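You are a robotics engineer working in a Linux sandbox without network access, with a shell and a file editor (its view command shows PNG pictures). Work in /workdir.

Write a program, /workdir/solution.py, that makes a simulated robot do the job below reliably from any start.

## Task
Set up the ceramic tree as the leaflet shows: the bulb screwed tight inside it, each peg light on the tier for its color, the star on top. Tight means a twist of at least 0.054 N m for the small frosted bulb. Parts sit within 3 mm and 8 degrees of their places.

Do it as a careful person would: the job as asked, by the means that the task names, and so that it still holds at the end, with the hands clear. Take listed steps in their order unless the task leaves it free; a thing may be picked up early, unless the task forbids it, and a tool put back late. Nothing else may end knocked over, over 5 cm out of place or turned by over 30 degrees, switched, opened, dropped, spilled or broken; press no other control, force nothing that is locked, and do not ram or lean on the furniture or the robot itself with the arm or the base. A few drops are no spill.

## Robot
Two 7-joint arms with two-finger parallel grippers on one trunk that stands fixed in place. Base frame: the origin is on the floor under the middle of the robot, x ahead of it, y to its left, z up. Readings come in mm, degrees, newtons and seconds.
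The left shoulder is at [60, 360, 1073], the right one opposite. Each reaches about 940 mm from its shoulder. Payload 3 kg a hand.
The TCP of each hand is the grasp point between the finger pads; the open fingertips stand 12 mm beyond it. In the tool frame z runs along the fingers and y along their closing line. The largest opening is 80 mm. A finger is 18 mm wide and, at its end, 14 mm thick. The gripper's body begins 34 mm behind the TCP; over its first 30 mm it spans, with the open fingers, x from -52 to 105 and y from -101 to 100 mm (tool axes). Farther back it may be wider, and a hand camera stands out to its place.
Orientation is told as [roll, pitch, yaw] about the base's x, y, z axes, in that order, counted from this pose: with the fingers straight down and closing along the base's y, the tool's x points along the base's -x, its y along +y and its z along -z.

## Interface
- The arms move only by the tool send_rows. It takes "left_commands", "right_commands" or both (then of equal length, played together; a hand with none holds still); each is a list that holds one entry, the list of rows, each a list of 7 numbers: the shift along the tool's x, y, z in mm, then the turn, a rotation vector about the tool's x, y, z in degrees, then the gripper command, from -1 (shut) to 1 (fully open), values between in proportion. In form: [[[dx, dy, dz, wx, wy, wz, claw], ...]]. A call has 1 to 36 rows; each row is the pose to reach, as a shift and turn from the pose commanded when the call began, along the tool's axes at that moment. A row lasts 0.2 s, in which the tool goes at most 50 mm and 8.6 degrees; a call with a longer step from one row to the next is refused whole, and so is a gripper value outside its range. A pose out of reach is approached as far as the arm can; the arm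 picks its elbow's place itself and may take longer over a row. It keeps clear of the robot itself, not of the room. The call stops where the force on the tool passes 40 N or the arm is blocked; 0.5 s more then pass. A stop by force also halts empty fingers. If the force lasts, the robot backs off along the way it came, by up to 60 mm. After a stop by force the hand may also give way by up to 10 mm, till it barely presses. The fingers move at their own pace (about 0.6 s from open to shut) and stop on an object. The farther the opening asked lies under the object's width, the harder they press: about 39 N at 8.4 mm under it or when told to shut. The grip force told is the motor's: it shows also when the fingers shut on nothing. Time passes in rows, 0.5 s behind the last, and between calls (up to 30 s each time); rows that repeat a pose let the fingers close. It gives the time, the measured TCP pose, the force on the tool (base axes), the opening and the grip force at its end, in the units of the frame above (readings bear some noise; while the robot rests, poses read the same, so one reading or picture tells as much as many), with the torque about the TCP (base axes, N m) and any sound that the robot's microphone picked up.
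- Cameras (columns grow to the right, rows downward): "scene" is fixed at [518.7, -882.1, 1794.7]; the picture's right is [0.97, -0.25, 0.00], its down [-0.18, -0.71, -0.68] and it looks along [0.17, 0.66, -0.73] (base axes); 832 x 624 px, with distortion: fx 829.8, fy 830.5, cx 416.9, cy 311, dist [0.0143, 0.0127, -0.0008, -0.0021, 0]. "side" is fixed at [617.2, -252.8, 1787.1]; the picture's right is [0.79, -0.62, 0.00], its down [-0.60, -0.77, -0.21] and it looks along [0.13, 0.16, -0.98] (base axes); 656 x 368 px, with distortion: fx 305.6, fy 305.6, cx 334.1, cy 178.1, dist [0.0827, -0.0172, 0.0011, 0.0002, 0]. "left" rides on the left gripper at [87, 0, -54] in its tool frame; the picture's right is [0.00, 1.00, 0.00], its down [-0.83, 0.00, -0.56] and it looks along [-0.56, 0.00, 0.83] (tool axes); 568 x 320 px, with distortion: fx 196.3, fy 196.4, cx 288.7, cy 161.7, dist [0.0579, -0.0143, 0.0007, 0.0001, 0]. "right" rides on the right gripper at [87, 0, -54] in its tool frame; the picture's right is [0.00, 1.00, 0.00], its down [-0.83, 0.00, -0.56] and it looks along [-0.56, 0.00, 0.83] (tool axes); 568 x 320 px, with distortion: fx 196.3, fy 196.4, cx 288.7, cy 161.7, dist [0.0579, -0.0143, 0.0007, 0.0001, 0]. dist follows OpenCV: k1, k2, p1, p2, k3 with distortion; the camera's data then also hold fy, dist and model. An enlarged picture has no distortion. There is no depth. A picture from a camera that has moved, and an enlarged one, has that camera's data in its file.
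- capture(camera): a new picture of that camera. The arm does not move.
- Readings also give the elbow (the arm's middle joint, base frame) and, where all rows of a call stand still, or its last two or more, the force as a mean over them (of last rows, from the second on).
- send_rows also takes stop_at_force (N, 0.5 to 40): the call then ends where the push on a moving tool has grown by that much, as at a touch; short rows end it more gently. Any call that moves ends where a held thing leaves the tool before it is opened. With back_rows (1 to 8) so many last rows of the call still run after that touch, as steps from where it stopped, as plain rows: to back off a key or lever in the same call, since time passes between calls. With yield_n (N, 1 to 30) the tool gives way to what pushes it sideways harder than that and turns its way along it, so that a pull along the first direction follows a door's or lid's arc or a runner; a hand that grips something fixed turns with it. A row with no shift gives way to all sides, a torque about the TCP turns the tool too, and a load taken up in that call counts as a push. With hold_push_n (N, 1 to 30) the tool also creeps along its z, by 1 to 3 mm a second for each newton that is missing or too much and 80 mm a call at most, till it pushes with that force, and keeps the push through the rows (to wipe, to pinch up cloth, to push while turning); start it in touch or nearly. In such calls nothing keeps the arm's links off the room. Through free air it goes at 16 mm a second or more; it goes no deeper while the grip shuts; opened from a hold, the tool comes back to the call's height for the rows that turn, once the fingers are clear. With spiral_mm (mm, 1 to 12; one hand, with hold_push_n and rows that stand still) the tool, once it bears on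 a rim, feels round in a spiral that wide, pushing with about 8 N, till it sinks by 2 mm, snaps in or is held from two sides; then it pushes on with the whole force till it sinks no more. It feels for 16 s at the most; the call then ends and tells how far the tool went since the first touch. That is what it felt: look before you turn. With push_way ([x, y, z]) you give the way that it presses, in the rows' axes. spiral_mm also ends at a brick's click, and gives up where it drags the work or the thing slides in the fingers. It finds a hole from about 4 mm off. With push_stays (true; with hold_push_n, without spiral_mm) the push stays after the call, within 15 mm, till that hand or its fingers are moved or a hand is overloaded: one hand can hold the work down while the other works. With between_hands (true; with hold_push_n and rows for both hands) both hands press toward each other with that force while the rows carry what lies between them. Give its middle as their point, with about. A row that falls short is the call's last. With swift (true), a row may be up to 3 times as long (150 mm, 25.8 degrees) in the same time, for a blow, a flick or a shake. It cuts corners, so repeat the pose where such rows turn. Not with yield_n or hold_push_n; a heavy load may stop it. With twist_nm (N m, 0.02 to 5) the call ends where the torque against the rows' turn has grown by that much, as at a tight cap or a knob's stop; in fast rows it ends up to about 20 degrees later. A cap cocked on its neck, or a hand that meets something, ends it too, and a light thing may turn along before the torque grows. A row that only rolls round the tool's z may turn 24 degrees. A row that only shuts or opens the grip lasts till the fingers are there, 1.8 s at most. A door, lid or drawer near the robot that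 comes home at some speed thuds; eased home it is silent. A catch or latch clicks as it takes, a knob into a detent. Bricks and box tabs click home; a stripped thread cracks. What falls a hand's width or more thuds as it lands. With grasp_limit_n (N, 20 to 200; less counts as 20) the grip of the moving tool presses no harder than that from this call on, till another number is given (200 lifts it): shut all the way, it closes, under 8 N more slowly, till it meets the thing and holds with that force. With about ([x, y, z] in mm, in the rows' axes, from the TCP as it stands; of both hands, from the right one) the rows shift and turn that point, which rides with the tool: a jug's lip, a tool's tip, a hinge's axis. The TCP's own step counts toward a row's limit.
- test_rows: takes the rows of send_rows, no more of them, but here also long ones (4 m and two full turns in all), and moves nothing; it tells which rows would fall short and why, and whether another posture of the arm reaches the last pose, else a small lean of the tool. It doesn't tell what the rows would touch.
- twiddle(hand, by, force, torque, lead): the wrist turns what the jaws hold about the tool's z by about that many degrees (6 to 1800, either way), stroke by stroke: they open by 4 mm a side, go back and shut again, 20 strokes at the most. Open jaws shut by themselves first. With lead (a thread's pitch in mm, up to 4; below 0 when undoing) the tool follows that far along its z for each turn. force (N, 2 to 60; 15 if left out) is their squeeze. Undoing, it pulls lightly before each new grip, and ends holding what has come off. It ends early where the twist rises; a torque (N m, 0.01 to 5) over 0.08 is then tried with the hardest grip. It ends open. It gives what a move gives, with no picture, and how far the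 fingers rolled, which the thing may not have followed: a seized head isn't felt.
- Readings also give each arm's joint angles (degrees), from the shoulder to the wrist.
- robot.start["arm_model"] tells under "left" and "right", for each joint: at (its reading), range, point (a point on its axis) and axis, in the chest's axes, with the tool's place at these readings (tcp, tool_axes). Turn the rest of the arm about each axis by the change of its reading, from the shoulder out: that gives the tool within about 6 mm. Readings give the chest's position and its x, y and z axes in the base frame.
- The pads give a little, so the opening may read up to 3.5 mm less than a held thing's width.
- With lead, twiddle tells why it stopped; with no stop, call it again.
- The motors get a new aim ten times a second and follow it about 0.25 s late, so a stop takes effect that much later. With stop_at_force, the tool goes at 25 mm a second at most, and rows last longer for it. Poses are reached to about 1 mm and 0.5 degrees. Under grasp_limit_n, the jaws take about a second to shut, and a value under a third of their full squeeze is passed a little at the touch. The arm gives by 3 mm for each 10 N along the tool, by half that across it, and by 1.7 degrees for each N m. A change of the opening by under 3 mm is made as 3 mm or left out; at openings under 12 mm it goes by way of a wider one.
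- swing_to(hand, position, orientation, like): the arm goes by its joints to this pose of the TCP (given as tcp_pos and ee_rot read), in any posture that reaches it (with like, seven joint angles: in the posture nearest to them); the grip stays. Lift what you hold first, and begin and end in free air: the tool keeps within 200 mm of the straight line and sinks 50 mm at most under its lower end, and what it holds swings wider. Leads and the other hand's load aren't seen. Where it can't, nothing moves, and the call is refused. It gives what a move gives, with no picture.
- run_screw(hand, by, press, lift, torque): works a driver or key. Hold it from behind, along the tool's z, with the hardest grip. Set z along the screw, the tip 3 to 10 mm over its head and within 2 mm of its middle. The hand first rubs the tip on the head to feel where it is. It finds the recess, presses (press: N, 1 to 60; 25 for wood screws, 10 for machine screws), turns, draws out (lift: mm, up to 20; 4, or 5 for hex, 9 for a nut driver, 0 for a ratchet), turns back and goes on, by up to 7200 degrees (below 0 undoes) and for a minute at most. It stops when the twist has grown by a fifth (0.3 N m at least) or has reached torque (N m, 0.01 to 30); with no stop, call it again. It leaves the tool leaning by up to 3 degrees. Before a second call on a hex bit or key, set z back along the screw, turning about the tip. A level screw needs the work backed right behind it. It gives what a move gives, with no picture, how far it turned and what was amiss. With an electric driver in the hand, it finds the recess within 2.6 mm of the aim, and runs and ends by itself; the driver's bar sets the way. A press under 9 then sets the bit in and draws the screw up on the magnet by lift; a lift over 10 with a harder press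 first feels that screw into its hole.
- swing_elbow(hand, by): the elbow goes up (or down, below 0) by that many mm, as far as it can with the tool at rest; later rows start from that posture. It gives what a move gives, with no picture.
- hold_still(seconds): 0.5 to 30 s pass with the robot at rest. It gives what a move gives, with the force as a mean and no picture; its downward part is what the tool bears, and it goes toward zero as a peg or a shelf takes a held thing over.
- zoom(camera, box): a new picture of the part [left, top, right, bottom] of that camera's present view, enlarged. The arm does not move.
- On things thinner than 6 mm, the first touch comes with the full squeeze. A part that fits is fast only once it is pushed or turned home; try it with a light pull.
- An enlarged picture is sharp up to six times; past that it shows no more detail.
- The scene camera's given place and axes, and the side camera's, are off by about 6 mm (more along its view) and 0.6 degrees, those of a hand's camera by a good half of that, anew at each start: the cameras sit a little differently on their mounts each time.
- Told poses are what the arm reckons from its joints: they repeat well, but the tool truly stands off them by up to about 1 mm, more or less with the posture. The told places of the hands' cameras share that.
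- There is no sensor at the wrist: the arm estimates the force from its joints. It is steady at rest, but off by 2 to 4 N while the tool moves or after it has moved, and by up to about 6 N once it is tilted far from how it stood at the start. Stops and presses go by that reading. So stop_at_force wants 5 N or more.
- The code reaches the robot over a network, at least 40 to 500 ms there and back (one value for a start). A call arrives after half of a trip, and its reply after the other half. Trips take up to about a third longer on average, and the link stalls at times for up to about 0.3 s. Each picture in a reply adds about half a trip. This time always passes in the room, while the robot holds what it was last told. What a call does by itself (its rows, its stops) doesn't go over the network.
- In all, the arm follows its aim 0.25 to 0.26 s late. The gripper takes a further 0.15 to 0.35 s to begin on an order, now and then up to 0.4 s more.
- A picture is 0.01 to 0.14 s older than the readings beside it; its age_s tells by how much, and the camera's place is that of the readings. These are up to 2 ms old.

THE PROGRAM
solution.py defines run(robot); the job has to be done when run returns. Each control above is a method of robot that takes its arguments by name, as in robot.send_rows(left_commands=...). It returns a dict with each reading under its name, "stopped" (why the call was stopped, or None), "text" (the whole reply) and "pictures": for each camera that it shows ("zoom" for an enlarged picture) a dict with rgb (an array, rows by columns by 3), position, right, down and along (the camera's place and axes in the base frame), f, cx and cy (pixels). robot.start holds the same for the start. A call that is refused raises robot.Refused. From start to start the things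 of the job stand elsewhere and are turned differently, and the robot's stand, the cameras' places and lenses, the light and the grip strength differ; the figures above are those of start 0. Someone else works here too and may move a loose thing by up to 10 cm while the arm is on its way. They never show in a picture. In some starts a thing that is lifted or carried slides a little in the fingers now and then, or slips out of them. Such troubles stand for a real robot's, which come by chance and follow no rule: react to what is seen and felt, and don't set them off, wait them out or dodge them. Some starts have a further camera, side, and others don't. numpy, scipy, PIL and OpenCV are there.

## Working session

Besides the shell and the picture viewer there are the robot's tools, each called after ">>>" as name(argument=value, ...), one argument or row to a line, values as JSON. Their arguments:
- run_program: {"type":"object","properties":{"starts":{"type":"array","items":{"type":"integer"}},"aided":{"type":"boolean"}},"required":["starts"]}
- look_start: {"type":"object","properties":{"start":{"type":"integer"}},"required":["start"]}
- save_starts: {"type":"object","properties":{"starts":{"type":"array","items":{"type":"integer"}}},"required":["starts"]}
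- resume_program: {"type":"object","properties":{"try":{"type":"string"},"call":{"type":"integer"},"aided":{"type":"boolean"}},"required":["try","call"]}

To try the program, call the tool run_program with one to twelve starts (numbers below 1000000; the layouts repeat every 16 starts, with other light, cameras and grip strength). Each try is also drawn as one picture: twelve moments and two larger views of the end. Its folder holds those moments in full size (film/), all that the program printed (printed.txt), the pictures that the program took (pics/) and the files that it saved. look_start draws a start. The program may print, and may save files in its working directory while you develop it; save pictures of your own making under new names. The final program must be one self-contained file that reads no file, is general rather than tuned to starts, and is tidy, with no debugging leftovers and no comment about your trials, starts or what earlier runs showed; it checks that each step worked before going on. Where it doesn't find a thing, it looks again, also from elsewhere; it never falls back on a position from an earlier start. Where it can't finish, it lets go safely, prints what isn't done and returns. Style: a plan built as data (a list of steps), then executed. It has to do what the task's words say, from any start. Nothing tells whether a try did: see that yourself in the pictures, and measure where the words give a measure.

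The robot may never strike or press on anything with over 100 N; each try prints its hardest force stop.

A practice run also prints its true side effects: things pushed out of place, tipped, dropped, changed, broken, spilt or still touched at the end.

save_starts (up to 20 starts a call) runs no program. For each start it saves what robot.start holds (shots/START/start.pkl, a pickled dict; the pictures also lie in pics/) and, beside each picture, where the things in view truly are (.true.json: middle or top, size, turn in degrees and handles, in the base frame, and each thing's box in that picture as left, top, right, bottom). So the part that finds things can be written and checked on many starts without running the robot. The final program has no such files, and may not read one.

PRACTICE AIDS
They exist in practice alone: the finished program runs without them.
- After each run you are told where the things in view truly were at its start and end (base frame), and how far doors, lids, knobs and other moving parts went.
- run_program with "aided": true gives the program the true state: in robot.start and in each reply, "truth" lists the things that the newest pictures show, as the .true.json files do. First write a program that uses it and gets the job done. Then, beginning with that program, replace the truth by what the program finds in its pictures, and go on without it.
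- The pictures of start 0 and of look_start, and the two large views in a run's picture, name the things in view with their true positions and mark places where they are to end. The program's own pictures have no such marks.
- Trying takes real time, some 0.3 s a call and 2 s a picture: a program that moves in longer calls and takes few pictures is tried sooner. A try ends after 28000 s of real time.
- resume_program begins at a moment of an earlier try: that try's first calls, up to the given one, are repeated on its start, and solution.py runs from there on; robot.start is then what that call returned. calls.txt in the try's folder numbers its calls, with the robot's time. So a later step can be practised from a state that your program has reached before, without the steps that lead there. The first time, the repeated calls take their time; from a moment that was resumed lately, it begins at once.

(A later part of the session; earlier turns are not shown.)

```bash
cd /workdir; cat src/e_plan.py src/d_arms.py
```

```text
# ------------------------------------------------------------------------------------------------ grips

@dataclass(eq=False)
class Grip:
    """A way to hold a part: `tool` is the tool's pose in the part's frame."""
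    tool: np.ndarray
    width: float
    handicap: float = 0.0
    direct: bool = True     # whether the part can go to its seat in this grip
    skew: float = 0.0       # by how much the closing fingers turn a lying part
    air: float = 12.0

    @property
    def opening(self):
        return self.width + self.air + 0.4 * abs(self.skew)

    @property
    def levels(self):
        """Whether a part that lay aslant is set down level from this grip."""
        return not self.direct and abs(self.tool[2, 1]) < 0.5

    @property
    def approach(self):
        return swivelled(self.tool, self.skew)


def hold(lean, height, ahead=0.0, spin=0.0, flipped=False):
    """The fingers lean toward the part's axis, which passes `ahead` of the TCP; the camera is low unless flipped."""
    return frame(yaw=spin) @ tool_frame((-ahead, 0, height), (0, -lean, 0)) @ frame(yaw=180 * flipped)


def swivelled(tool, turn):
    """A hold on a lying part, turned about the vertical."""
    pivot = tool[2, 3] * UP
    return frame(pivot, roll=turn) @ shifted(tool, -pivot)


def hold_lying(lean, height, radius, flipped=False):
    """A hold in which the fingertips stay just over what the part lies on."""
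    tip = 9.5 * np.sin(np.radians(lean)) + 6.5 * abs(np.cos(np.radians(lean))) + 2.5
    return hold(lean, height, tip + 1 - 0.87 * radius, flipped=flipped)


def standing_grips(width, height, ahead):
    """Grips on a standing round part; those that open less far, or that can only park it, come second."""
    holds = [(hold(lean, height, ahead), handicap, True) for lean, handicap in ((26, 0), (31, 0.2), (20, 0.3))]
    holds += [(hold(lean, height, min(lean, 5), flipped=True), 0.6 + lean / 100, False) for lean in (0, 25, 35, 41, 46)]
    holds.append((hold(47, height - 4.5, 10, flipped=True), 1.9, False))
    return [Grip(tool, width, handicap + extra, direct, air=air)
            for tool, handicap, direct in holds for air, extra in ((12, 0), (7, 0.45))]


def lying_grips(radius, length, necks, leans):
    """Grips across a lying round part at its (height, width) necks, of which the first is the best, and end to end."""
    grips = [Grip(hold_lying(lean, necks[0][0], radius), necks[0][1], 0.6 + max(lean - 50, 0) / 12) for lean in leans]
    for lean, flipped in itertools.product((40, 50, 70, 90, 110, 130, 140), (False, True)):
        handicap = 1 + abs(lean - 90) / 100
        grips += [Grip(hold_lying(lean, height, radius, flipped), width, handicap + 0.7 * rank + abs(skew) / 15,
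                       False, skew, 10) for rank, (height, width) in enumerate(necks) for skew in range(-60, 61, 15)]
        endwise = swivelled(hold_lying(lean, length / 2, radius, flipped), 90)
        grips += [Grip(shifted(endwise, (0, aside, 0)), length, handicap + 0.9 + abs(aside) / 5, False)
                  for aside in ((-5.5, 0, 5.5) if 60 < lean < 120 else (0,))]
    return grips


def flat_star_grips():
    """Grips on the tips of the two level arms of a star that lies on either face."""
    return [Grip(frame(yaw=spin) @ hold_lying(lean, 43.7, 4.3, flipped), 40, 1 + abs(lean - 50) / 100,
                 direct=lean < 61 and not flipped)
            for spin in (90, -90) for lean in (40, 45, 53, 60, 90, 120, 140) for flipped in (False, True)]


@dataclass
class Handling:
    standing: list  # grips
    lying: list
    force: float
    lift: float     # how far it is raised before it is carried
    heights: tuple  # how far above its seat it is aimed, is checked for having gone in, and is let go
    speed: float
    round: bool = True
    sight: tuple = (25, STEM)   # the radius and the height of a ring round its seat that must be in the picture

    def grips(self, upright, direct):
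        grips = self.standing if upright else self.standing + self.lying
        return sorted((grip for grip in grips if grip.direct or not direct), key=lambda grip: grip.handicap)


PEG_HANDLING = Handling(standing_grips(11.6, 26.7, 7),
                        lying_grips(5.9, 39, [(21, 11.6), (13, 11.6), (29, 11.6)], (45, 53, 60)),
                        20, 46, (14.5, 6, 1.4), 30)
HANDLING = {
    **{colour: PEG_HANDLING for colour in PEG_COLOURS},
    "bulb": Handling(standing_grips(22, 33, 5), lying_grips(11, 53, [(31, 22), (7, 11.4)], (40, 45, 53)),
                     20, 46, (11, 1.5, 0.3), 30, sight=(50, -20)),
    "star": Handling([Grip(hold(lean, 39, 0, spin, flipped), 8, lean / 80 + 0.2 * flipped, air=16)
                      for lean in (0, 15, 25) for spin in (0, 180) for flipped in (False, True)],
                     flat_star_grips(), 20, 40, (15, 5.5, 1.5), 25, False),
    "stand": Handling([Grip(hold(lean, height, flipped=flipped), 22, lean / 100 + 0.1 * flipped + (lean > 40))
                       for lean, height in ((0, 48), (15, 49.5), (22, 50), (30, 50.2), (38, 50.2), (46, 50.2))
                       for flipped in (False, True)], [], 200, 12, (12, 0, 0), 18),
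    "tree": Handling([Grip(hold(0, 197, spin=spin), 18, air=18) for spin in range(0, 360, 30)], [],
                     200, 12, (63, 4, 0), 16, False),
}
SCREW_GRIP = Grip(hold(0, 35), 22, air=14)


def levelling(part):
    """The turn about its middle that brings a round part level if it lies aslant, with its x axis pointing down."""
    slant, middle = 90 - tilt_of(part.pose), part.shape.middle * UP
    return frame(middle, pitch=slant if HANDLING[part.kind].round and abs(slant) < 21 else 0) @ frame(-middle)


def equal_poses(part, levelled):
    """The poses that look like the part's; in the first, a round part's x axis points down."""
    if not HANDLING[part.kind].round:
        return part.pose[None]
    return part.pose @ frame(yaw=bearing(-part.pose[2])) @ (levelling(part) if levelled else np.eye(4)) @ SPINS


# ------------------------------------------------------------------------------------------------ free space

ROOMY = 12.0    # a gap that needs no care


def gripper_boxes(grip):
    """(corner, corner, rounding) of boxes that hold the gripper, with some air, while its fingers move."""
    inner, outer = grip.width / 2, grip.opening / 2
    boxes = [((-9, inner, -6), (9, outer + 15, 12), 2.5), ((-11, inner + 9, -34), (11, outer + 27, -6), 2.0)]
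    boxes += [(np.multiply(low, (1, -1, 1)), np.multiply(high, (1, -1, 1)), edge) for low, high, edge in boxes]
    return boxes + [((-23, -104, -62), (23, 104, -31), 8.0), ((-33, -105, -118), (33, 105, -56), 10.0),
                    ((-56, -16, -94), (-25, 16, -48), 3.0)]


WRIST_BALLS = np.array([(95, 0, -69, 27), (45, 0, -90, 14), (65, 0, -82, 14),
                        (0, 0, -150, 60), (0, 0, -210, 70)], float)


class Space:
    """The room that is left between some parts, the ground and the far end of the work place."""

    def __init__(self, ground, parts):
        self.ground, boards = ground, ground.balls()
        self.balls = np.vstack([boards, *(part.balls() + [0, 0, 0, self.berth(part)] for part in parts)])
        self.index, self.first_part = cKDTree(self.balls[:, :3]), len(boards)

    def berth(self, part):
        """A peg that stands free topples at a touch, and is given more room."""
        return 1.5 * (part.kind in PEG_COLOURS and part.upright and part.lowest() < self.ground.height + 5)

    def room(self, points):
        """The level distance from the points to the nearest thing."""
        return np.min(cdist(points[:, :2], self.balls[:, :2]) - self.balls[:, 3], axis=1)

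    def gaps(self, tools, centres, radii, half=np.zeros(3)):
        """For each tool pose, the narrowest gap round its rounded boxes, which lie along the tool's axes.

        To come close to the table or a board does no harm, so gaps to these count up to 2 mm more.
        """
        count, flat = centres.shape[1], centres.reshape(-1, 3)
        pairs = cKDTree(flat).sparse_distance_matrix(self.index, norm(half) + radii.max() + 9 + ROOMY,
                                                     output_type="ndarray")
        owner, balls = pairs["i"] // count, self.balls[pairs["j"]]
        local = np.einsum("nk,nkj->nj", balls[:, :3] - flat[pairs["i"]], tools[owner, :3, :3])
        near = norm(np.maximum(np.abs(local) - half, 0), axis=1) - radii[pairs["i"] % count] - balls[:, 3]
        extent = (np.abs(tools[:, :3, :3]) @ half)[:, None] + radii[:, None]
        height = centres[..., 2] - extent[..., 2] - self.ground.height
        behind = self.ground.far_end + 0.45 * height - centres[..., 0] - extent[..., 0]
        gaps = np.minimum(height + 2 * height.clip(0, 1), behind).min(1).clip(max=ROOMY)
        np.minimum.at(gaps, owner, near + 2 * near.clip(0, 1) * (pairs["j"] < self.first_part))
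        return gaps

    def ball_gaps(self, tools, balls):
        return self.gaps(tools, carry(tools, balls[:, :3]), balls[:, 3])

    def arm_gaps(self, hand, grip, tools):
        wrist, elbow = hand.joints(tools)
        forearm = wrist[:, None] + unit(elbow - wrist)[:, None] * np.array([0, 70, 140, 210])[:, None]
        wrists = [hand.wrist(tools, swing) for swing in (-35, 0, 35)]
        bulges = np.stack([joint + 82 * axis for joint, axis in wrists], axis=1)
        gaps = [self.gaps(tools, forearm, np.full(4, 75.0)), self.gaps(tools, bulges[:, 1:2], np.full(1, 50.0)),
                self.gaps(tools, bulges[:, ::2], np.full(2, 58.0)).clip(1), self.ball_gaps(tools, WRIST_BALLS)]
        for low, high, edge in gripper_boxes(grip):
            gaps.append(self.gaps(tools, carry(tools, [np.add(low, high) / 2]), np.array([edge]),
                                  np.abs(np.subtract(high, low)) / 2 - edge))
        return np.min(gaps, axis=0)

    def cost(self, hand, grip, tools, stops, load=None):
        """What it costs to pass the stops (back, rise, out) at each of these tool poses; `load` is held at the last."""
        paths = np.stack([backed(tools, *stop) for stop in stops], axis=1)
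        cost = hand.strain(paths).max(1) + hand.wariness(tools)
        cost[(np.abs(tools[:, 2, 1]) > 0.14) | (tools[:, 2, 2] > -0.45)] = np.inf
        live = np.isfinite(cost)
        if live.any():
            gaps = self.arm_gaps(hand, grip, paths[live].reshape(-1, 4, 4)).reshape(-1, len(stops)).min(1)
            if load is not None:
                gaps = np.minimum(gaps, self.ball_gaps(paths[live, -1], load) + 2)
            cost[live] += np.where(gaps > 0.3, (1 - gaps / ROOMY) ** 2 + 2 * np.exp(-gaps.clip(0) / 1.2), np.inf)
        return cost

    def route(self, hand, grip, start, end, load=None):
        """The stops of a short and low way between two tool poses that keeps clear of things; None if there is none."""
        low = min(start[2, 3], end[2, 3])
        for rise, pull in sorted(itertools.product((0, 20, 45, 80, 130, 190, 260, 330), (0, 60, 130, 200)),
                                 key=lambda option: option[0] + 1.5 * option[1]):
            vias = [shifted(tool, max(low + rise - tool[2, 3], 0) * UP
                            + pull * unit((hand.shoulder - place_of(tool)) * [1, 1, 0])) for tool in (start, end)]
            tools = np.vstack([start[None], hand.path([start, *vias, end], 12, 6)])
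            wrong = ~np.isfinite(hand.strain(tools))
            if wrong[np.argmin(wrong):-1].any():
                continue
            gaps = self.arm_gaps(hand, grip, tools)
            if load is not None:
                gaps = np.minimum(gaps, self.ball_gaps(tools, load))
            need = [min(gaps[k], 4) - 1 + 0.15 * norm(place_of(tools) - place_of(tools[k]), axis=1) for k in (0, -1)]
            if np.all(gaps >= np.min(need, axis=0).clip(max=9)):
                return [via for via, tool in zip(vias, (start, end)) if norm(via - tool) > 1] + [end]
        return None


# ------------------------------------------------------------------------------------------------ arms

UPPER_ARM, FOREARM, WRIST_OFFSET, HAND_LENGTH = 326.6, 392.7, 88.0, 207.0
# Parts of a hand's picture as (left, top, right, bottom), in focal lengths from its centre.
WIDE_WINDOW = (-0.793, -0.651, 0.796, 0.246)    # shows the table but not the fingers
FINGER_WINDOW = (-0.482, 0.175, 0.485, 0.72)


class Trouble(Exception):
    """Something did not go as planned."""


def camera_of(picture):
    camera, axes = frame(picture["position"]), [picture[way] for way in ("right", "down", "along")]
    camera[:3, :3] = Rotation.from_matrix(np.transpose(axes)).as_matrix()
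    return camera


class Hand:
    """One arm with its gripper and camera."""

    def __init__(self, robot, name):
        self.robot, self.name, self.side = robot, name, 1 if name == "left" else -1
        self.shoulder = np.add(robot.start["chest position"], robot.start["arm_model"][name]["point"][1])
        self.home = tool_frame(self.shoulder + [430, 90 * self.side, 30])
        self.note(robot.start)
        self.aim = self.tool    # the pose that the arm holds to, which is what rows count from
        self.lens = robot.start["pictures"][name]
        self.mount = inv(self.tool) @ camera_of(self.lens)
        self.gain = self.home_joints = None
        self.opening = min(self.width, 80.0)
        self.grip = Grip(np.eye(4), 0, air=50)
        self.load = self.grasp = self.source = None
        self.way_out, self.mishaps = [], []

    def note(self, reply):
        self.reply = reply
        self.tool = tool_frame(self.reading("tcp_pos"), self.reading("ee_rot"))
        self.width = float(self.reading("width"))

    def reading(self, name):
        return np.array(self.reply[f"{self.name}_{name}"], float)

    def call(self, control, **arguments):
        try:
            reply = getattr(self.robot, control)(**arguments)
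        except self.robot.Refused as refusal:
            raise Trouble(f"{control} was refused: {refusal}") from refusal
        if "clock" in reply:
            self.note(reply)
        return reply

    def wrist(self, tools, swing=0.0):
        """Roughly where the wrist joint is for these tool poses, and its axis; the arm may swing it round the tool."""
        along = axis_of(tools)
        flange = place_of(tools) - HAND_LENGTH * along
        axis = unit(np.cross(flange - self.shoulder, along))
        axis = axis * np.cos(np.radians(swing)) + np.cross(along, axis) * np.sin(np.radians(swing))
        return flange - WRIST_OFFSET * np.cross(along, axis), axis

    def joints(self, tools):
        """Roughly where the wrist and the elbow are for these tool poses."""
        wrist = self.wrist(tools)[0] - self.shoulder
        span, line = norm(wrist, axis=-1, keepdims=True), unit(wrist)
        run = (UPPER_ARM ** 2 - FOREARM ** 2 + span ** 2) / (2 * span)
        elbow = line * run + unit(UP - line * line[..., 2:]) * np.sqrt(np.maximum(UPPER_ARM ** 2 - run ** 2, 0))
        return self.shoulder + wrist, self.shoulder + elbow

    def middle_yaw(self, tools):
        """The yaw at which the last joint is in the middle of its range."""
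        return bearing(place_of(tools) - self.shoulder) - 45 * self.side

    def roll(self, tools):
        return wrapped(bearing(-tools[..., :3, 0]) - self.middle_yaw(tools))

    def strain(self, tools):
        """How awkward these poses are for the arm: near 0 at ease, infinite out of reach."""
        wrist, elbow = self.joints(tools)
        span, roll = norm(wrist - self.shoulder, axis=-1), np.abs(self.roll(tools))
        forward = np.sum(axis_of(tools) * unit((wrist - self.shoulder) * [1, 1, 0]), axis=-1)
        bend = elevation(wrist - elbow) + np.degrees(np.arctan2(-axis_of(tools)[..., 2], forward)) - 12
        cost = np.interp(span, [680, 704, 716], [0, 0.6, 2]) + (roll / 150) ** 4 + np.maximum(5 - bend, 0) / 50
        return np.where((span < 716) & (roll < 152) & (bend > -24), cost, np.inf)

    @contextmanager
    def minding(self, tool):
        """Remembers this tool pose if there is trouble."""
        try:
            yield
        except Trouble:
            self.mishaps.append(tool)
            raise

    def wariness(self, tools):
        """A cost for poses like those at which something went wrong before."""
        gaps = [apart(tools, mishap) for mishap in self.mishaps]
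        return sum(1.2 * np.exp(-(shift / 25) ** 2 - (turn / 20) ** 2) for shift, turn in gaps)

    def path(self, stops, step, turn):
        """Poses on eased straight legs from the first stop through the others, at most `step` and `turn` apart."""
        stops = np.array(stops)
        values = np.c_[place_of(stops), orientation_of(stops)[:, :2], self.middle_yaw(stops) + self.roll(stops)]
        legs = []
        for start, end in zip(values, values[1:]):
            count = int(1.5 * max(norm(end[:3] - start[:3]) / step, norm(end[3:] - start[3:]) / turn)) + 1
            share = np.arange(1, count + 1)[:, None] / count
            legs.append(start + (end - start) * share ** 2 * (3 - 2 * share))
        values = np.vstack(legs)
        poses = shifted(np.tile(np.eye(4), (len(values), 1, 1)), values[:, :3])
        poses[:, :3, :3] = Rotation.from_euler("xyz", values[:, 3:], degrees=True).as_matrix()
        return poses @ FINGERS_DOWN

    def rows(self, poses):
        relative = inv(self.aim) @ np.array(poses)
        turns = Rotation.from_matrix(relative[:, :3, :3]).as_rotvec(degrees=True)
        for before, turn in zip(turns, turns[1:]):
            if norm(turn - before) > 180:
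                turn -= 360 * unit(turn)
        return np.c_[place_of(relative), turns, np.full(len(turns), self.opening / 40 - 1)]

    def act(self, control, **arguments):
        """Runs a control after which the arm holds to where it has come."""
        reply = self.call(control, **arguments)
        self.aim = self.tool
        return reply

    def send(self, poses, **options):
        """Sends poses as rows, and tells why the arm stopped if it did."""
        short = max(apart(self.tool, poses[-1])) < 25
        stopped = self.act("send_rows", **{f"{self.name}_commands": [self.rows(poses).tolist()]}, **options)["stopped"]
        if not (stopped or "hold_push_n" in options):
            if short or self.force() > 7:
                self.aim = poses[-1]
            elif self.miss(poses[-1]) < 2.5:
                self.aim = blend(poses[-1], self.tool, 0.25)
        return stopped

    def can_follow(self, stops):
        poses = self.path([self.tool, *stops], 60, 25)
        rows = self.rows(poses)[np.unique(np.linspace(0, len(poses) - 1, 36).round().astype(int))]
        with suppress(Trouble):
            reply = self.call("test_rows", **{f"{self.name}_commands": [rows.tolist()]})
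            return f"{self.name} hand would fall short" not in reply
        return True

    def force(self):
        return norm(self.reading("contact_force"))

    def miss(self, tool):
        return norm(place_of(self.tool) - place_of(tool))

    def at_home(self):
        return max(apart(self.tool, self.home)) < 13

    def move(self, *stops, speed=40.0, exact=False):
        """Goes through the stops at up to `speed` mm a row; if `exact`, it makes up for what it missed the last by."""
        poses = [*self.path([self.tool, *stops], speed, 8.0), stops[-1], stops[-1]]
        while poses:
            count = np.sum(np.cumsum(norm(self.rows(poses[:36])[:, 3:6], axis=1) > 170) == 0)
            stopped = self.send(poses[:count])
            if self.load and (self.width < 3 or "left the tool" in (stopped or "")):
                kind, self.load = self.load.kind, None
                raise Trouble(f"the {kind} part slipped out of the fingers")
            if stopped or self.miss(poses[count - 1]) > 12 or self.force() > 22:
                raise Trouble(f"the {self.name} arm was held up")
            poses = poses[count:]
        if exact and self.miss(stops[-1]) > 1.1:
            self.aim = self.tool
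            self.send([stops[-1]] * 2)

    def feel_to(self, tool):
        """Goes slowly to a pose, or till the tool touches something."""
        self.send(self.path([self.tool, tool], max(3, self.miss(tool) / 20), 8.0), stop_at_force=7)

    def set_fingers(self, opening, **options):
        self.opening = opening
        self.send([self.aim] * 4, **options)

    def ease_posture(self):
        """At home: brings the joints back to how they first stood there."""
        joints = self.reading("joint angles")
        if self.home_joints is None:
            self.home_joints = joints
        elif np.abs(joints - self.home_joints).max() > 15:
            self.act("swing_to", hand=self.name, position=place_of(self.home).tolist(), orientation=[0, 0, 0],
                     like=self.home_joints.tolist())

    def zoom(self, window):
        box = np.multiply(window, self.lens["f"]) + [self.lens["cx"], self.lens["cy"]] * 2
        picture = self.call("zoom", camera=self.name, box=box.round().astype(int).tolist())["pictures"]["zoom"]
        if self.gain is None:
            self.gain = 1 / table_colour(picture["rgb"].astype(np.float32))
        load = Part(self.load.kind, self.tool @ self.grasp).hulls() if self.load else []
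        return View(picture, self.tool @ self.mount, self.tool, self.gain, self.width, load)

    def look(self, points, margin):
        """An enlarged picture that shows these points and `margin` mm round them."""
        local = carry(inv(self.tool @ self.mount), points)
        depth = np.maximum(local[:, 2:], 30)
        low, high = ((local[:, :2] - margin) / depth).min(0), ((local[:, :2] + margin) / depth).max(0)
        corner, size = np.divide([(-self.lens["cx"], -self.lens["cy"]), self.lens["rgb"].shape[1::-1]], self.lens["f"])
        half = size * np.clip(np.max((high - low) / size), 1 / 6, 1) / 2
        middle = np.clip((low + high) / 2, corner + half, corner + size - half)
        return self.zoom([*(middle - half), *(middle + half)])

    def calibrate(self):
        """Finds how the camera truly sits on the gripper, and tells whether that worked."""
        if self.gain is None:
            self.zoom(WIDE_WINDOW)
        mount, agreed = true_mount(self.zoom(FINGER_WINDOW))
        if agreed > 0.6:
            self.mount = mount
        return agreed > 0.6
```

```bash
cd /workdir; cat src/c_search.py; cat exp.py exp_head.py t72.py
```

```text
# ------------------------------------------------------------------------------------------------ searching

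LOOKS_LIKE = {"yellow": ("yellow", "star", "bulb"), "brass": ("yellow", "star"), "white": ("stand", "tree"),
              "red": ("red",), "blue": ("blue",)}


class Evidence:
    """What some pictures tell about new parts, given the parts that are known already."""

    def __init__(self, views, known):
        self.views = views
        self.stencils = [(part.kind, view, view.stencil(part.hulls(), 2)) for part in known for view in views]
        self.stencils += [("fingers", view, view.stencil(view.fingers(), 3)) for view in views]

    def covered(self, view, kinds=None):
        layers = [mask for kind, owner, mask in self.stencils if owner is view and (kinds is None or kind in kinds)]
        return np.max(layers, axis=0) if layers else np.zeros(view.size, np.uint8)

    def support(self, colour, balls):
        """How fully the balls lie in patches of the colour (0 to 1), and in how many pictures that could be told."""
        total, count = np.zeros(balls.shape[:-1]), np.zeros(balls.shape[:-1])
        for view in self.views:
            pixels = view.project(balls[..., :3])
            fill = view.sample(view.thickness(colour), pixels) / view.scale(balls[..., :3]) / balls[..., 3]
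            telling = view.sample(self.covered(view, LOOKS_LIKE[colour]), pixels) == 0
            telling &= (view.sample(self.covered(view), pixels) == 0) | (fill > 0.3)
            total += np.where(telling, np.minimum(fill, 1), 0)
            count += telling
        return total, count

    def score(self, shape, poses):
        """How well the shape at each of the poses is borne out (0 to 1)."""
        scores = []
        for colour, cores in shape.cores:
            centres = carry(poses, cores[:, :3])
            balls = np.concatenate([centres, np.broadcast_to(cores[:, 3:], centres.shape[:-1] + (1,))], axis=-1)
            total, count = (values.mean(-1) for values in self.support(colour, balls))
            scores.append(total / (np.maximum(count, min(2, len(self.views))) + 0.15))
        return np.min(scores, axis=0)

    def seeds(self, shape, heights):
        """Places where the thickest spot of such a shape may be."""
        colour, cores = shape.cores[0]
        radius, places = cores[:, 3].max(), []
        for view in self.views:
            thickness = view.thickness(colour)
            crest = (thickness > 0.93 * ndimage.maximum_filter(thickness, 5)) & (thickness > 1.5)
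            rows, columns = np.nonzero(crest & (self.covered(view, LOOKS_LIKE[colour]) == 0))
            _, chosen = np.unique(rows // 3 * 10000 + columns // 3, return_index=True)
            rows, columns = rows[chosen], columns[chosen]
            rays = view.rays(np.c_[columns, rows])
            points = view.eye + rays[:, None] * ((heights - view.eye[2]) / rays[:, 2:])[..., None]
            size = thickness[rows, columns][:, None] / view.scale(points) / radius
            places.append(points[(size > 0.55) & (size < 2.4) & (rays[:, 2:] < 0)])
        places = np.vstack(places)
        total, count = self.support(colour, balls_at(places, radius))
        merit = total / (np.maximum(count, min(2, len(self.views))) + 0.5)
        order = np.argsort(-merit)
        order = order[merit[order] > 0.4]
        _, chosen = np.unique(np.round(places[order] / 3), axis=0, return_index=True)
        return places[order[np.sort(chosen)]]


def attitudes(kind):
    """The ways a part may stand or lie, each with a small handicap if it is an unusual one."""
    spins = range(0, 180, 15) if kind == "star" else [0]
    options = [(frame(yaw=spin), 0.0) for spin in spins]
    for tilt, handicap in ((30, 0.1), (60, 0.1), (90, 0.03), (105, 0.05)):
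        options += [(frame(pitch=tilt, yaw=way) @ frame(yaw=90), handicap) for way in range(0, 360, 15)]
    poses, handicaps = zip(*options)
    return np.array(poses), np.array(handicaps)


def search(kind, count, views, known, table, floors):
    """Up to `count` small parts of this kind in the pictures that rest between two heights over the table."""
    shape, found = SHAPES[kind], []
    turns, handicaps = attitudes(kind)
    turns = turns @ frame(-shape.middle * UP)
    drops = lowest_point(turns, shape.balls) - table
    heights = np.arange(floors[0] - drops.max(), floors[1] - drops.min(), 1.5)
    while len(found) < count:
        evidence = Evidence(views, known + found)
        seeds = evidence.seeds(shape, heights)[:16000 // len(turns)]
        rests = seeds[:, 2:] + drops
        seed, turn = np.nonzero((rests > floors[0]) & (rests < floors[1]))
        if not len(seed):
            break
        poses = shifted(turns[turn], seeds[seed])
        scores = evidence.score(shape, poses) - handicaps[turn]
        if scores.max() < 0.5:
            break
        order = np.argsort(-scores)
        _, firsts = np.unique(tilt_of(poses[order]).round(), return_index=True)
        options = []
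        for k in order[np.sort(firsts)]:
            if scores[k] > scores.max() - 0.2 and all(merit < scores[k] + 0.9 for merit, _ in options):
                part = Part(kind, poses[k])
                part.pose, agreed = fit_resting(views, part, known + found, table, 4, 3.5)
                options.append((scores[k] + agreed, part))
        merit, part = max(options, key=lambda option: option[0])
        if merit < 1:
            break
        found.append(part)
    return found


def search_near(views, part, others, table):
    """A stand-in for the part where close views show it, if it has moved a little; None if they don't show it."""
    if part.kind in BIG_PARTS:
        edges, offsets = edges_of(part, views, others), lattice((18, 2), (18, 2), (0, 1))
        results = [best_shift(views, edges, part.pose @ frame(yaw=turn), offsets, 1.5)
                   for turn in np.arange(-15, 15, 2.5)]
        return Part(part.kind, max(results, key=lambda result: result[0])[1])
    floor = part.lowest() - table
    known = [other for other in others if other is not part]
    return next(iter(search(part.kind, 1, views, known, table, (-3, floor + 30))), None)


def hole_darkness(views, tree):
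    """How dark the places of the tree's holes are against the glaze round them."""
    total = 0.0
    for view, tier in itertools.product(views, TIERS[:3]):
        mouths = carry(tree, tier.mouths())
        outward = unit(mouths - place_of(tree) - tier.hole_height * UP)
        mouths = mouths[np.sum(outward * unit(view.eye - mouths), axis=1) > -0.1]
        light = view.rgb[..., 1]
        inside = view.sample(light, view.project(mouths[:, None] + ring(1, -1, 4))).mean(1)
        around = view.sample(light, view.project(mouths[:, None] + ring(5.3, 0, 10)))
        total += np.nansum(np.clip(1 - inside / (np.sort(around, axis=1)[:, 2] + 0.01), 0, 0.5))
    return total


def search_tree(views, foot_heights, known):
    """The tree, found by its green body and then by its rims; None if the pictures don't show it."""
    eyes = np.mean([view.eye for view in views], axis=0)
    spots = lattice((500, 10), (700, 10), (0, 1)) + [eyes[0] + 200, eyes[1], np.mean(foot_heights)]
    body = np.vstack([ring(45, 45, 6), ring(30, 90, 5), ring(15, 135, 4), [[0, 0, 175]]])
    seen = np.array([view.sample(cv2.blur(view.mask("green").astype(np.float32), (15, 15)),
                                 view.project(spots[:, None] + body)) for view in views])
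    green = np.nansum(seen, axis=(0, 2)) / (np.isfinite(seen).sum((0, 2)) + len(body))
    if green.max() < 0.2:
        return None
    spot = spots[green > 0.9 * green.max()].mean(0)
    views = [views[k] for k in np.argsort(-np.nansum(seen[:, np.argmax(green)], axis=1))[:3]]
    offsets = np.vstack([lattice((24, 3), (24, 3), (0, 1)) + (height - spot[2]) * UP for height in foot_heights])

    def edges(view, pose):
        for colour, points, normals in rim_edges(view, Part("tree", pose), np.zeros(view.size, np.uint8)):
            yield colour, points[::3], normals[::3]

    _, pose = max((best_shift(views, edges, frame(spot, yaw=yaw), offsets, 2.5) for yaw in range(0, 180, 5)),
                  key=lambda result: result[0])
    tree = Part("tree", pose)
    pose, agreed = fit_resting(views, tree, known, foot_heights[0], 4, 3.5)
    pose = max((pose, pose @ frame(yaw=180)), key=lambda option: hole_darkness(views, option))
    return Part("tree", pose) if agreed > 0.45 else None


def search_stand(views, foot_heights):
    """The stand, found by its ring of red dots; None if the pictures don't show it."""
    cell, size, border = 2.5, np.array([400, 560]), 24
    corner = np.r_[np.mean([view.eye for view in views], axis=0)[:2] + [200, 0] - cell * size / 2, 0]
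    specks = [cv2.morphologyEx(view.contrast("red"), cv2.MORPH_TOPHAT, np.ones((9, 9), np.uint8)) for view in views]
    specks = [cv2.GaussianBlur(cv2.dilate(np.clip(image / 0.2 - 0.4, 0, 1), None), (0, 0), 1) for image in specks]
    square = np.float32([[0, 0], [1, 0], [1, 1], [0, 1]]) * 60 + size / 2
    options = []
    for height in foot_heights:
        points = corner + np.c_[square * cell, np.full(4, height + STAND_DOTS[0, 2])]
        plan = sum(cv2.warpPerspective(image, cv2.getPerspectiveTransform(
            np.float32(view.project(points)), np.float32(square)), tuple(size)) for view, image in zip(views, specks))
        plan = np.sqrt(plan.T.clip(max=3))
        for yaw in np.arange(0, 30, 2.5):
            starts = np.round(carry(frame(yaw=yaw), STAND_DOTS)[:, :2] / cell).astype(int) + border
            score = sum(plan[x:x + size[0] - 2 * border, y:y + size[1] - 2 * border] for x, y in starts)
            best = np.add(np.unravel_index(np.argmax(score), score.shape), border)
            options.append((score.max() / len(STAND_DOTS), frame(corner + [*best * cell, height], yaw=yaw)))
    score, pose = max(options, key=lambda option: option[0])
    stand = Part("stand", pose)
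    stand.pose, _ = fit_resting(views, stand, (), pose[2, 3], 3, 2.5)
    return stand if score > 1 else None


class Board:
    """A flat wooden board with a raised block on it."""

    def __init__(self, pose, half, block_shift, block_half):
        self.pose, self.half = pose, half
        self.filling = np.vstack([slab(half, BOARD_LOW), slab(block_half, BOARD_HIGH) + [block_shift, 0, 0, 0]])

    def balls(self):
        return balls_at(carry(self.pose, self.filling[:, :3]), self.filling[:, 3])


def slab(half, top):
    """Balls that fill a slab."""
    def grid(inset, step):
        spans = [np.linspace(inset - side, side - inset, int(2 * side / step) + 2) for side in half]
        return np.array([(x, y, top - inset) for x in spans[0] for y in spans[1]])

    edge = grid(2, 3.0)
    edge = edge[np.any(np.abs(edge[:, :2]) > half - 2.1, axis=1)]
    return np.vstack([balls_at(edge, 2.6), balls_at(grid(8, 8.0), 8.5)])


class Ground:
    """The table top and the wooden boards on it, from what the pictures show between the parts."""
    CELL = 2.0

    def __init__(self, views, parts, height):
        self.height = height
        middles = np.array([part.middle for part in parts])
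        self.far_end = middles[:, 0].max() + 85
        self.corner = middles[:, :2].min(0) - 220
        counts = ((middles[:, :2].max(0) + 220 - self.corner) / self.CELL).astype(int)
        self.top = self.outline(self.share(views, parts, "table", counts, 0) > 0.6)
        self.boards = [self.board(pose, half, parts) for pose, half in self.rectangles(views, parts)]

    def share(self, views, parts, colour, counts, rise):
        """For each cell, the share of the pictures with a free view of it that show it in this colour."""
        cells = self.corner + self.CELL * np.stack(np.mgrid[:counts[0], :counts[1]], axis=-1)
        points, evidence = np.dstack([cells, np.full(counts, self.height + rise)]), Evidence(views, parts)
        votes = np.array([view.sample(np.where(evidence.covered(view), np.nan, view.mask(colour)), view.project(points))
                          for view in views])
        return np.nansum(votes, axis=0) / np.maximum(np.isfinite(votes).sum(0), 1)

    def outline(self, bare):
        """For each cell, how far it lies inside the table's edge."""
        labels, _ = ndimage.label(ndimage.binary_opening(bare, iterations=4))
        largest = labels == np.argmax(np.bincount(labels[labels > 0]))
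        top = cv2.fillConvexPoly(np.zeros(bare.shape, np.uint8), cv2.convexHull(cv2.findNonZero(np.uint8(largest))), 1)
        return ndimage.distance_transform_edt(np.pad(top, 1))[1:-1, 1:-1] * self.CELL

    def rectangles(self, views, parts):
        """Yields the pose and the half size of each large patch of wood on the table."""
        wood = self.share(views, parts, "wood", self.top.shape, BOARD_LOW) > 0.7
        labels, count = ndimage.label(ndimage.binary_opening(wood, iterations=2) & (self.top > 3))
        for label in range(1, count + 1):
            cells = self.corner + self.CELL * np.argwhere(labels == label)
            if len(cells) * self.CELL ** 2 > 12000:
                middle, size, turn = cv2.minAreaRect(cells.astype(np.float32))
                yield frame([*middle, 0], yaw=turn + 90 * (size[0] < size[1])), np.sort(size)[::-1] / 2 + 1

    @staticmethod
    def board(pose, half, parts):
        """The tree's board, with the star's block at one end, or else the pegs' board."""
        stars = [carry(inv(pose), part.middle) for part in parts if part.kind == "star"]
        if stars and np.all(np.abs(stars[0][:2]) < half):
            return Board(pose, half, np.sign(stars[0][0]) * (half[0] - 31), np.array([21, 83]))
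        return Board(pose, half, 0, half - 13)

    def follow_boards(self, views, parts):
        """Notes where the boards are now, as far as the pictures show them whole."""
        for (pose, half), board in itertools.product(self.rectangles(views, parts), self.boards):
            if np.abs(half - board.half).max() < 5 and norm(place_of(pose) - place_of(board.pose)) < 130:
                turn = wrapped(yaw_of(pose) - yaw_of(board.pose), 180)
                board.pose = frame(place_of(pose), yaw=yaw_of(board.pose) + turn)

    def balls(self):
        return np.vstack([np.zeros((1, 4))] + [board.balls() for board in self.boards]) + [0, 0, self.height, 0]

    def inside(self, points):
        """How far the points lie inside the table's edge."""
        cells = (np.atleast_2d(points)[:, :2] - self.corner) / self.CELL
        return ndimage.map_coordinates(self.top, cells.T, order=1)
def run(robot):
    j = setup(robot, ''); h = j.hands[0]; c = np.array([887, 70, 750.])
    j.hands[1].move(j.hands[1].home)
    h.opening = 3
    r = np.radians(50)
    tool = frame(c, yaw=-15) @ hold(50, 42.5+9*np.sin(r)+2*np.cos(r), 35-9*np.cos(r)+2*np.sin(r))
    way = frame(yaw=-15)[:3, 0]
    h.move(backed(tool, 0, 260, 200))
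    h.move(backed(tool, 0, 200, 40))
    h.move(backed(tool, 0, 30, 0), speed=15); truth(h, 'stand', c)
    for z in (4, 0, -2, -3.5):
        h.move(backed(tool, 0, z), speed=3); truth(h, 'stand', c)
    for d in (10, 20, 40):
        h.move(shifted(tool, -d * way - 3.5 * UP), speed=3); truth(h, 'stand', c)
    h.move(shifted(h.tool, 30 * UP), speed=3); truth(h, 'stand', c)

import pickle
np.set_printoptions(precision=1, suppress=True, linewidth=200)
def setup(robot, run):
    first = pickle.load(open('/workdir/shots/0/start.pkl', 'rb'))
    class R:
        start = {**first, **{k: v for k, v in robot.start.items() if k != 'pictures'}}
        def __getattr__(s, k): return getattr(robot, k)
    j = Job(R())
    for h in j.hands: h.gain = np.ones(3) / 128
    return j
def truth(h, name, near):
    r = h.call('capture', camera=h.name)
    T = [t for t in r['truth'] if name in t['name']]
    t = min(T, key=lambda t: norm(np.array(t['centre']) - near)) if T else None
    print('   tcp', place_of(h.tool), 'F', h.reading('contact_force'), 'w', h.width, t and (t['centre'], t['tilt'], t['yaw']))
    return t
from mock import *
def load(run,n=None):
    d=pickle.load(open(f'runs/{run}/dbg.pkl','rb'));e=d['views'][-1] if n is None else [v for v in d['views'] if v['n']==n][0]
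    rob=Mock(0);j=Job(rob);rob.job=j
    fill(j.scene,([(k,p) for k,p,b in e['parts']],d['ground']));j.scene.ground.far_end=d['ground']['far_end']
    for p,(k,pose,b) in zip(j.scene.parts,e['parts']): p.pose=pose;p.base=None if b is None else j.scene.parts[b]
    for h in j.hands: h.tool=h.aim=h.home
    return j
if __name__=='__main__':
    j=load('030_start3020');s=j.scene;st=s.one('stand');print(st.pose[:3,3],s.ground.far_end,[h.shoulder for h in j.hands])
    sp=s.space(st)
    for g in HANDLING['stand'].standing:
        for h in j.hands:
            P=equal_poses(st,False);T=P@g.tool
            strain=h.strain(T);k=np.argmin(strain)
            if np.isfinite(strain[k]): print(h.name,orientation_of(T[k]),'strain %.2f'%strain[k],'gap',sp.arm_gaps(h,g,T[np.isfinite(strain)]),'cost',s.pick_costs(sp,h,g,'stand',P).min())
    print(s.moves(st,frame((770,80,750))@SPINS)[:2])
    print([ (p.kind,p.middle) for p in s.parts if p.kind in ('tree','star')])
```

```bash
cd /workdir; grep -E "MOVE|TROUBLE|SLIDE|WORLD" runs/030_start3017/dbg.txt | cut -c1-220 | head -70; cat t66.py; cat dbg.py
```

```text
[  35   67.2] MOVE right yellow park up [684.8 -61.8 775.4] [  0. -26. 105.] -> [ 706.1 -163.5  775.4] [  0. -26. 150.] cost 0.24 skew 0.0 w 11.6
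[  51  101.6] MOVE left bulb park lying [687.6 345.9 763.4] [  0.    0.  -18.4] -> [600.  420.  763.4] [  0.   -0.4 -15. ] cost 1.91 skew 0 w 22
[  70  143.9] MOVE right red park lying [ 759.9 -195.   762.8] [ 0.   0.  34.6] -> [ 762.7 -470.   762.3] [ 0.   2.5 75. ] cost 7.40 skew 45 w 11.6
[  76  157.8]   WORLD red peg light [ 746. -202.  769.] -> [ 694. -224.  756.] tcp dist 74
[  76  157.8]   WORLD red peg light [ 759. -204.  756.] -> [ 715. -193.  756.] tcp dist 47
[  76  157.8] TROUBLE run:2240 | bring_stand:2087 | free:2097 | <genexpr>:2097 | park:2022 | transfer:2000 | pick:1889 the fingers missed the red part
[ 122  252.8] MOVE right red park lying [ 684.6 -219.7  764.2] [ 0.   0.  89.6] -> [ 604.5 -452.1  763.8] [ 0.  -6.4 60. ] cost 7.25 skew 60 w 11.6
[ 128  271.2]   WORLD red peg light [ 694. -224.  756.] -> [ 690. -228.  756.] tcp dist 12
[ 128  271.2] TROUBLE run:2240 | bring_stand:2087 | free:2097 | <genexpr>:2097 | park:2022 | transfer:2000 | pick:1889 the fingers missed the red part
[ 175  368.1] MOVE right blue park up [755.7 -25.9 775.7] [ -0. -20.  45.] -> [ 760.  -147.   775.7] [  0. -20.  90.] cost 0.43 skew 0.0 w 11.6
[ 189  394.7] MOVE right stand park up [866.4 -87.4 799.3] [  0.  -30.   42.4] -> [630.  -10.  799.3] [  0. -30.  75.] cost 0.65 skew 0.0 w 22
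[ 197  420.8]   SLIDE stand tool axes [ 3.4 -0.   5.6] base [ 0.  -0.2 -6.6] tilt 0
[ 206  434.9] MOVE left bulb seat lying [600.  420.8 765.5] [ -0.   45.4 -15.1] -> [629.1  -5.4 822.8] [ -0.  -45.  -74.4] cost 1.38 skew 0.0 w 22
[ 219  459.0]   SLIDE bulb tool axes [ 2.5 -0.   1.6] base [-0.2  0.6 -2.9] tilt 1
[ 228  470.2] MOVE left bulb park up [629.8  -9.8 827.1] [  0.   0. -15.] -> [629.8  -9.8 827.1] [  0.   0. -15.] cost 0.12 skew 0.0 w 22
[ 234  541.6]   WORLD small frosted bulb [630. -11. 818.] -> [627. -10. 811.] tcp dist 7
[ 239  559.7]   WORLD white tree stand [627. -10. 774.] -> [632.  -8. 774.] tcp dist 42
[ 239  559.7]   WORLD small frosted bulb [627. -10. 811.] -> [632.  -8. 811.] tcp dist 7
[ 249  585.7] MOVE left tree seat up [779.8 162.5 955.1] [ -0.2   0.1 -66. ] -> [631.8  -6.8 979.8] [  0.    0.  -88.6] cost 0.03 skew 0.0 w 18
[ 266  620.0] MOVE right red seat up [ 609.  -208.   775.9] [  0. -26.  75.] -> [617.9 -89.4 837.8] [  0.2 -26.2  86.6] cost 0.29 skew 0.0 w 11.6
[ 286  647.4] MOVE right red seat up [ 726.5 -327.   787. ] [  0. -26. 105.] -> [706.7 -47.5 837. ] [ -0.2 -26.3 137.8] cost 1.10 skew 0.0 w 11.6
[ 307  675.8] MOVE right red seat up [ 617.6 -371.6  776. ] [  0. -26. -30.] -> [547.4 -17.8 838.3] [  0.1 -25.7   0.7] cost 0.82 skew 0.0 w 11.6
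[ 327  708.6] MOVE right red seat lying [ 716.1 -193.8  765.3] [ -0.   27.4 -31.7] -> [590.3  65.8 831.9] [  0.2 -60.2 -19.3] cost 4.10 skew 0.0 w 11.6
[ 344  744.2]   WORLD green ceramic tree [636.  -9. 883.] -> [633.  -4. 884.] tcp dist 96
[ 346  745.7]   WORLD green ceramic tree [633.  -4. 884.] -> [636. -10. 883.] tcp dist 98
[ 357  760.9]   WORLD green ceramic tree [636. -10. 883.] -> [632.  -4. 884.] tcp dist 96
[ 359  762.7]   WORLD green ceramic tree [632.  -4. 884.] -> [635.  -9. 882.] tcp dist 96
[ 372  779.6]   WORLD green ceramic tree [634.  -6. 884.] -> [637. -11. 883.] tcp dist 97
[ 379  788.9]   SLIDE red tool axes [-2.6 -0.4  1.8] base [ 2.6 -1.3  1.3] tilt 4
[ 388  800.5] TROUBLE run:2240 | <lambda>:2218 | mount:2123 | clear:2106 the red part can't be picked up
[ 409  856.6] TROUBLE run:2240 | <lambda>:2218 | mount:2123 | clear:2106 the red part can't be picked up
[ 430  908.7] TROUBLE run:2240 | <lambda>:2218 | mount:2123 | clear:2106 the red part can't be picked up
[ 451  961.4] TROUBLE run:2240 | <lambda>:2218 | mount:2123 | clear:2106 the red part can't be picked up
[ 473 1015.7] TROUBLE run:2240 | <lambda>:2218 | mount:2123 | clear:2106 the red part can't be picked up
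[ 494 1067.5] TROUBLE run:2240 | <lambda>:2218 | mount:2123 | clear:2106 the red part can't be picked up
[ 515 1120.6] TROUBLE run:2240 | <lambda>:2218 | mount:2123 | clear:2106 the red part can't be picked up
[ 536 1174.0] TROUBLE run:2240 | <lambda>:2218 | mount:2123 | clear:2106 the red part can't be picked up
[ 557 1229.0] TROUBLE run:2240 | <lambda>:2218 | mount:2123 | clear:2106 the red part can't be picked up
[ 579 1288.0] TROUBLE run:2240 | <lambda>:2218 | mount:2123 | clear:2106 the red part can't be picked up
import glob,re,numpy as np
for f in sorted(glob.glob('runs/02[1-7]_*/dbg.txt')):
    L=open(f).read().split('\n')
    idx=[i for i,l in enumerate(L) if 'MOVE' in l]+[len(L)]
    for i,j in zip(idx,idx[1:]):
        l=L[i]
        if 'seat lying' in l and 'bulb' not in l:
            S=L[i:j]
            o=re.findall(r'\[(.*?)\]',l)[-1].split()
            T=[(re.search(r'q ([\d.]+)',m).group(1),re.search(r'moved \[(.*?)\]',m).group(1),re.search(r'yaw (.*)',m).group(1)) for m in S if 'fit locate tree' in m]
            H=[m.split()[-1] for m in S if 'HEIGHT_OVER' in m]
            if T: print(f[5:18],l[:6],l.split('MOVE')[1].split()[1],'lean',o[1],H,' | '.join(f"{q} {' '.join(m.split())} {y}" for q,m,y in T[:4]))


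# ======== debugging harness
import pickle, time, traceback
np.set_printoptions(precision=1, suppress=True, linewidth=200)
_F = open("dbg.txt", "w"); _V = []; _S = dict(calls=0, truth=[], job=None, t0=time.time(), clock=0)
def _p(*a):
    print(f"[{_S['calls']:4d} {_S['clock']:6.1f}]", *a, file=_F); _F.flush()
def _kind(n):
    k = [c for c in ('red', 'yellow', 'blue', 'stand', 'star', 'bulb') if c in n]; return k[0] if k else 'tree'
_H = {'stand': 24, 'tree': 98.5, 'star': 29.5, 'bulb': 26.5}
def _err(kind, pose):
    c = carry(pose, _H.get(kind, 19.5) * UP)
    T = [t for t in _S['truth'] if _kind(t['name']) == kind]
    if not T: return ''
    t = min(T, key=lambda t: norm(c - t['centre']))
    return f"ERR {c - t['centre']} tilt {tilt_of(pose):.1f}/{t['tilt']}" + (f" yaw {yaw_of(pose):.1f}/{t['yaw']}" if kind in ('tree', 'star', 'stand') else '')
_W = {}
def _watch(T):
    j = _S['job']
    for name in {t['name'] for t in T}:
        new = [np.array(t['centre'], float) for t in T if t['name'] == name]; old = _W.setdefault(name, []); n = COUNTS.get(_kind(name), 1)
        for c in new:
            if not any(norm(c - o) < 2.5 for o in old):
                gone = [k for k, o in enumerate(old) if not any(norm(o - x) < 2.5 for x in new)]
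                if len(old) < n or not gone: old.append(c); continue
                k = min(gone, key=lambda k: norm(old[k] - c)); d = min(norm(c - place_of(h.tool)) for h in j.hands)
                if not any(h.load and (h.load.kind == _kind(name) or h.load.kind in BIG_PARTS) for h in j.hands) and norm(c - old[k]) > 4: _p('  WORLD', name, old[k], '->', c, 'tcp dist %.0f' % d)
                old[k] = c
_G = {}
def _slide(T):
    for h in _S['job'].hands:
        L = [t for t in T if h.load and _kind(t['name']) == h.load.kind]
        if not L:
            if not h.load: _G.pop(h.name, None)
            continue
        c = carry(h.tool @ h.grasp, _H.get(h.load.kind, 19.5) * UP); t = min(L, key=lambda t: norm(c - t['centre']))
        if norm(c - t['centre']) > 25: continue
        loc = carry(inv(h.tool), t['centre']); old = _G.get(h.name)
        if old and old[0] is h.source and norm(loc - old[1]) > 2.5: _p('  SLIDE', h.load.kind, 'tool axes', loc - old[1], 'base', h.tool[:3, :3] @ (loc - old[1]), 'tilt', t['tilt'])
        _G[h.name] = (h.source, loc)
_call = Hand.call
def call(self, control, **a):
    _S['calls'] += 1
    r = _call(self, control, **a)
    _S['clock'] = r.get('clock', _S['clock'])
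    if r.get('truth'): _S['truth'] = r['truth']; _watch(r['truth']); _slide(r['truth'])
    if control not in ('zoom', 'test_rows'):
        o = {k: v for k, v in a.items() if not k.endswith('commands')}
        _p('    ', control, self.name[0], place_of(self.tool), orientation_of(self.tool), 'w', self.width, 'F', self.reading('contact_force'), 'Tz', self.reading('ft_torque')[2], 'J', self.reading('joint angles').round().astype(int), 'E', self.reading('elbow').round().astype(int), o or '', r.get('stopped') or '', [l for l in r['text'].split('\n') if 'sound' in l or 'heard' in l] or '')
    if control == 'twiddle': _p({k: v for k, v in r.items() if not k.startswith(('left', 'right', 'chest', 'text', 'truth'))})
    if control == 'test_rows' and any('short' in k for k in r): _p('   test_rows', r['text'][:300])
    return r
Hand.call = call
_zoom = Hand.zoom
def zoom(self, box):
    v = _zoom(self, box); v.n = _S['calls']; j = _S['job']; P = j.scene.parts
    _V.append(dict(n=v.n, hand=self.name, camera=v.camera, tool=v.tool, gain=self.gain, opening=v.opening, load=v.load, truth=_S['truth'], grasp=self.grasp if self.load else None,
                   held=P.index(self.load) if self.load in P else None, parts=[(p.kind, p.pose, P.index(p.base) if p.base else None) for p in P]))
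    return v
Hand.zoom = zoom
_fit = fit_part
def fit_part(views, part, *a, **k):
    pose, q = _fit(views, part, *a, **k)
    who = [f.name for f in traceback.extract_stack(limit=4)[:-1] if f.name != 'fit_resting'][-1]
    if not who.startswith('search'):
        d = inv(part.pose) @ pose
        _p('  fit', who, part.kind, [v.n for v in views], 'q %.2f' % q, 'moved', Part(part.kind, pose).middle - part.middle, 'turn', Rotation.from_matrix(pose[:3, :3] @ part.pose[:3, :3].T).as_rotvec(degrees=True), _err(part.kind, pose))
    return pose, q
_pick = Job.reach_for
def pick(self, m):
    T = m.take; G = m.goal @ m.grip.tool
    _p('MOVE', m.hand.name, m.part.kind, 'seat' if m.base else 'park', 'up' if m.part.upright else 'lying', place_of(T), orientation_of(T), '->', place_of(G), orientation_of(G), 'cost %.2f' % m.cost, 'skew', m.grip.skew, 'w', m.grip.width)
    r = _pick(self, m)
    if not r: _p('REPLAN')
    return r
Job.reach_for = pick
_move = Hand.move
def move(self, *stops, **k):
    _move(self, *stops, **k)
    if self.miss(stops[-1]) > 1.0: _p('      miss', place_of(self.tool) - place_of(stops[-1]))
Hand.move = move
def _logged(name):
    f = getattr(Job, name)
    def g(*a):
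        r = f(*a[1:]) if name == 'tighten' else f(*a); _p('  ', name.upper(), '%.3f' % r); return r
    setattr(Job, name, g)
_logged('height_over'); _logged('tighten'); _logged('bulb_excess')
_id = Job.identify
def identify(self, views):
    t = time.time(); r = _id(self, views)
    _p('IDENTIFY', r, len(self.scene.parts), 'table', self.scene.ground and self.scene.ground.height, '%.0fs' % (time.time() - t))
    g = self.scene.ground
    if g: _p('      boards', [(place_of(b.pose)[:2], round(yaw_of(b.pose)), b.half) for b in g.boards])
    if r and 'first' not in _S: _S['first'] = ([(p.kind, p.pose) for p in self.scene.parts], {**g.__dict__, 'boards': [dict(b.__dict__) for b in g.boards]})
    for p in self.scene.parts: _p('     ', p.kind, p.middle, 'tilt %.0f' % tilt_of(p.pose), 'on ' + p.base.kind if p.base else '')
    return r
Job.identify = identify
_rec = Job.recover
def recover(self):
    _p('TROUBLE', ' | '.join(f'{f.name}:{f.lineno}' for f in traceback.extract_tb(__import__('sys').exc_info()[2])), __import__('sys').exc_info()[1]); _rec(self)
Job.recover = recover
_init = Job.__init__
def init(self, robot):
    _S['job'] = self; _init(self, robot)
Job.__init__ = init
_run = run
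def run(robot):
    try: _run(robot)
    except Exception: _p(traceback.format_exc()); print(traceback.format_exc()[-900:])
    finally:
        j = _S['job']; g = j.scene.ground
        pickle.dump(dict(views=_V, ground=g and {**g.__dict__, 'boards': [b.__dict__ for b in g.boards]}, first=_S.get('first'), mounts={h.name: (h.mount, h.mount) for h in j.hands}), open('dbg.pkl', 'wb'))
        _p('END real %.0fs cpu %.0fs' % (time.time() - _S['t0'], time.process_time()))
```

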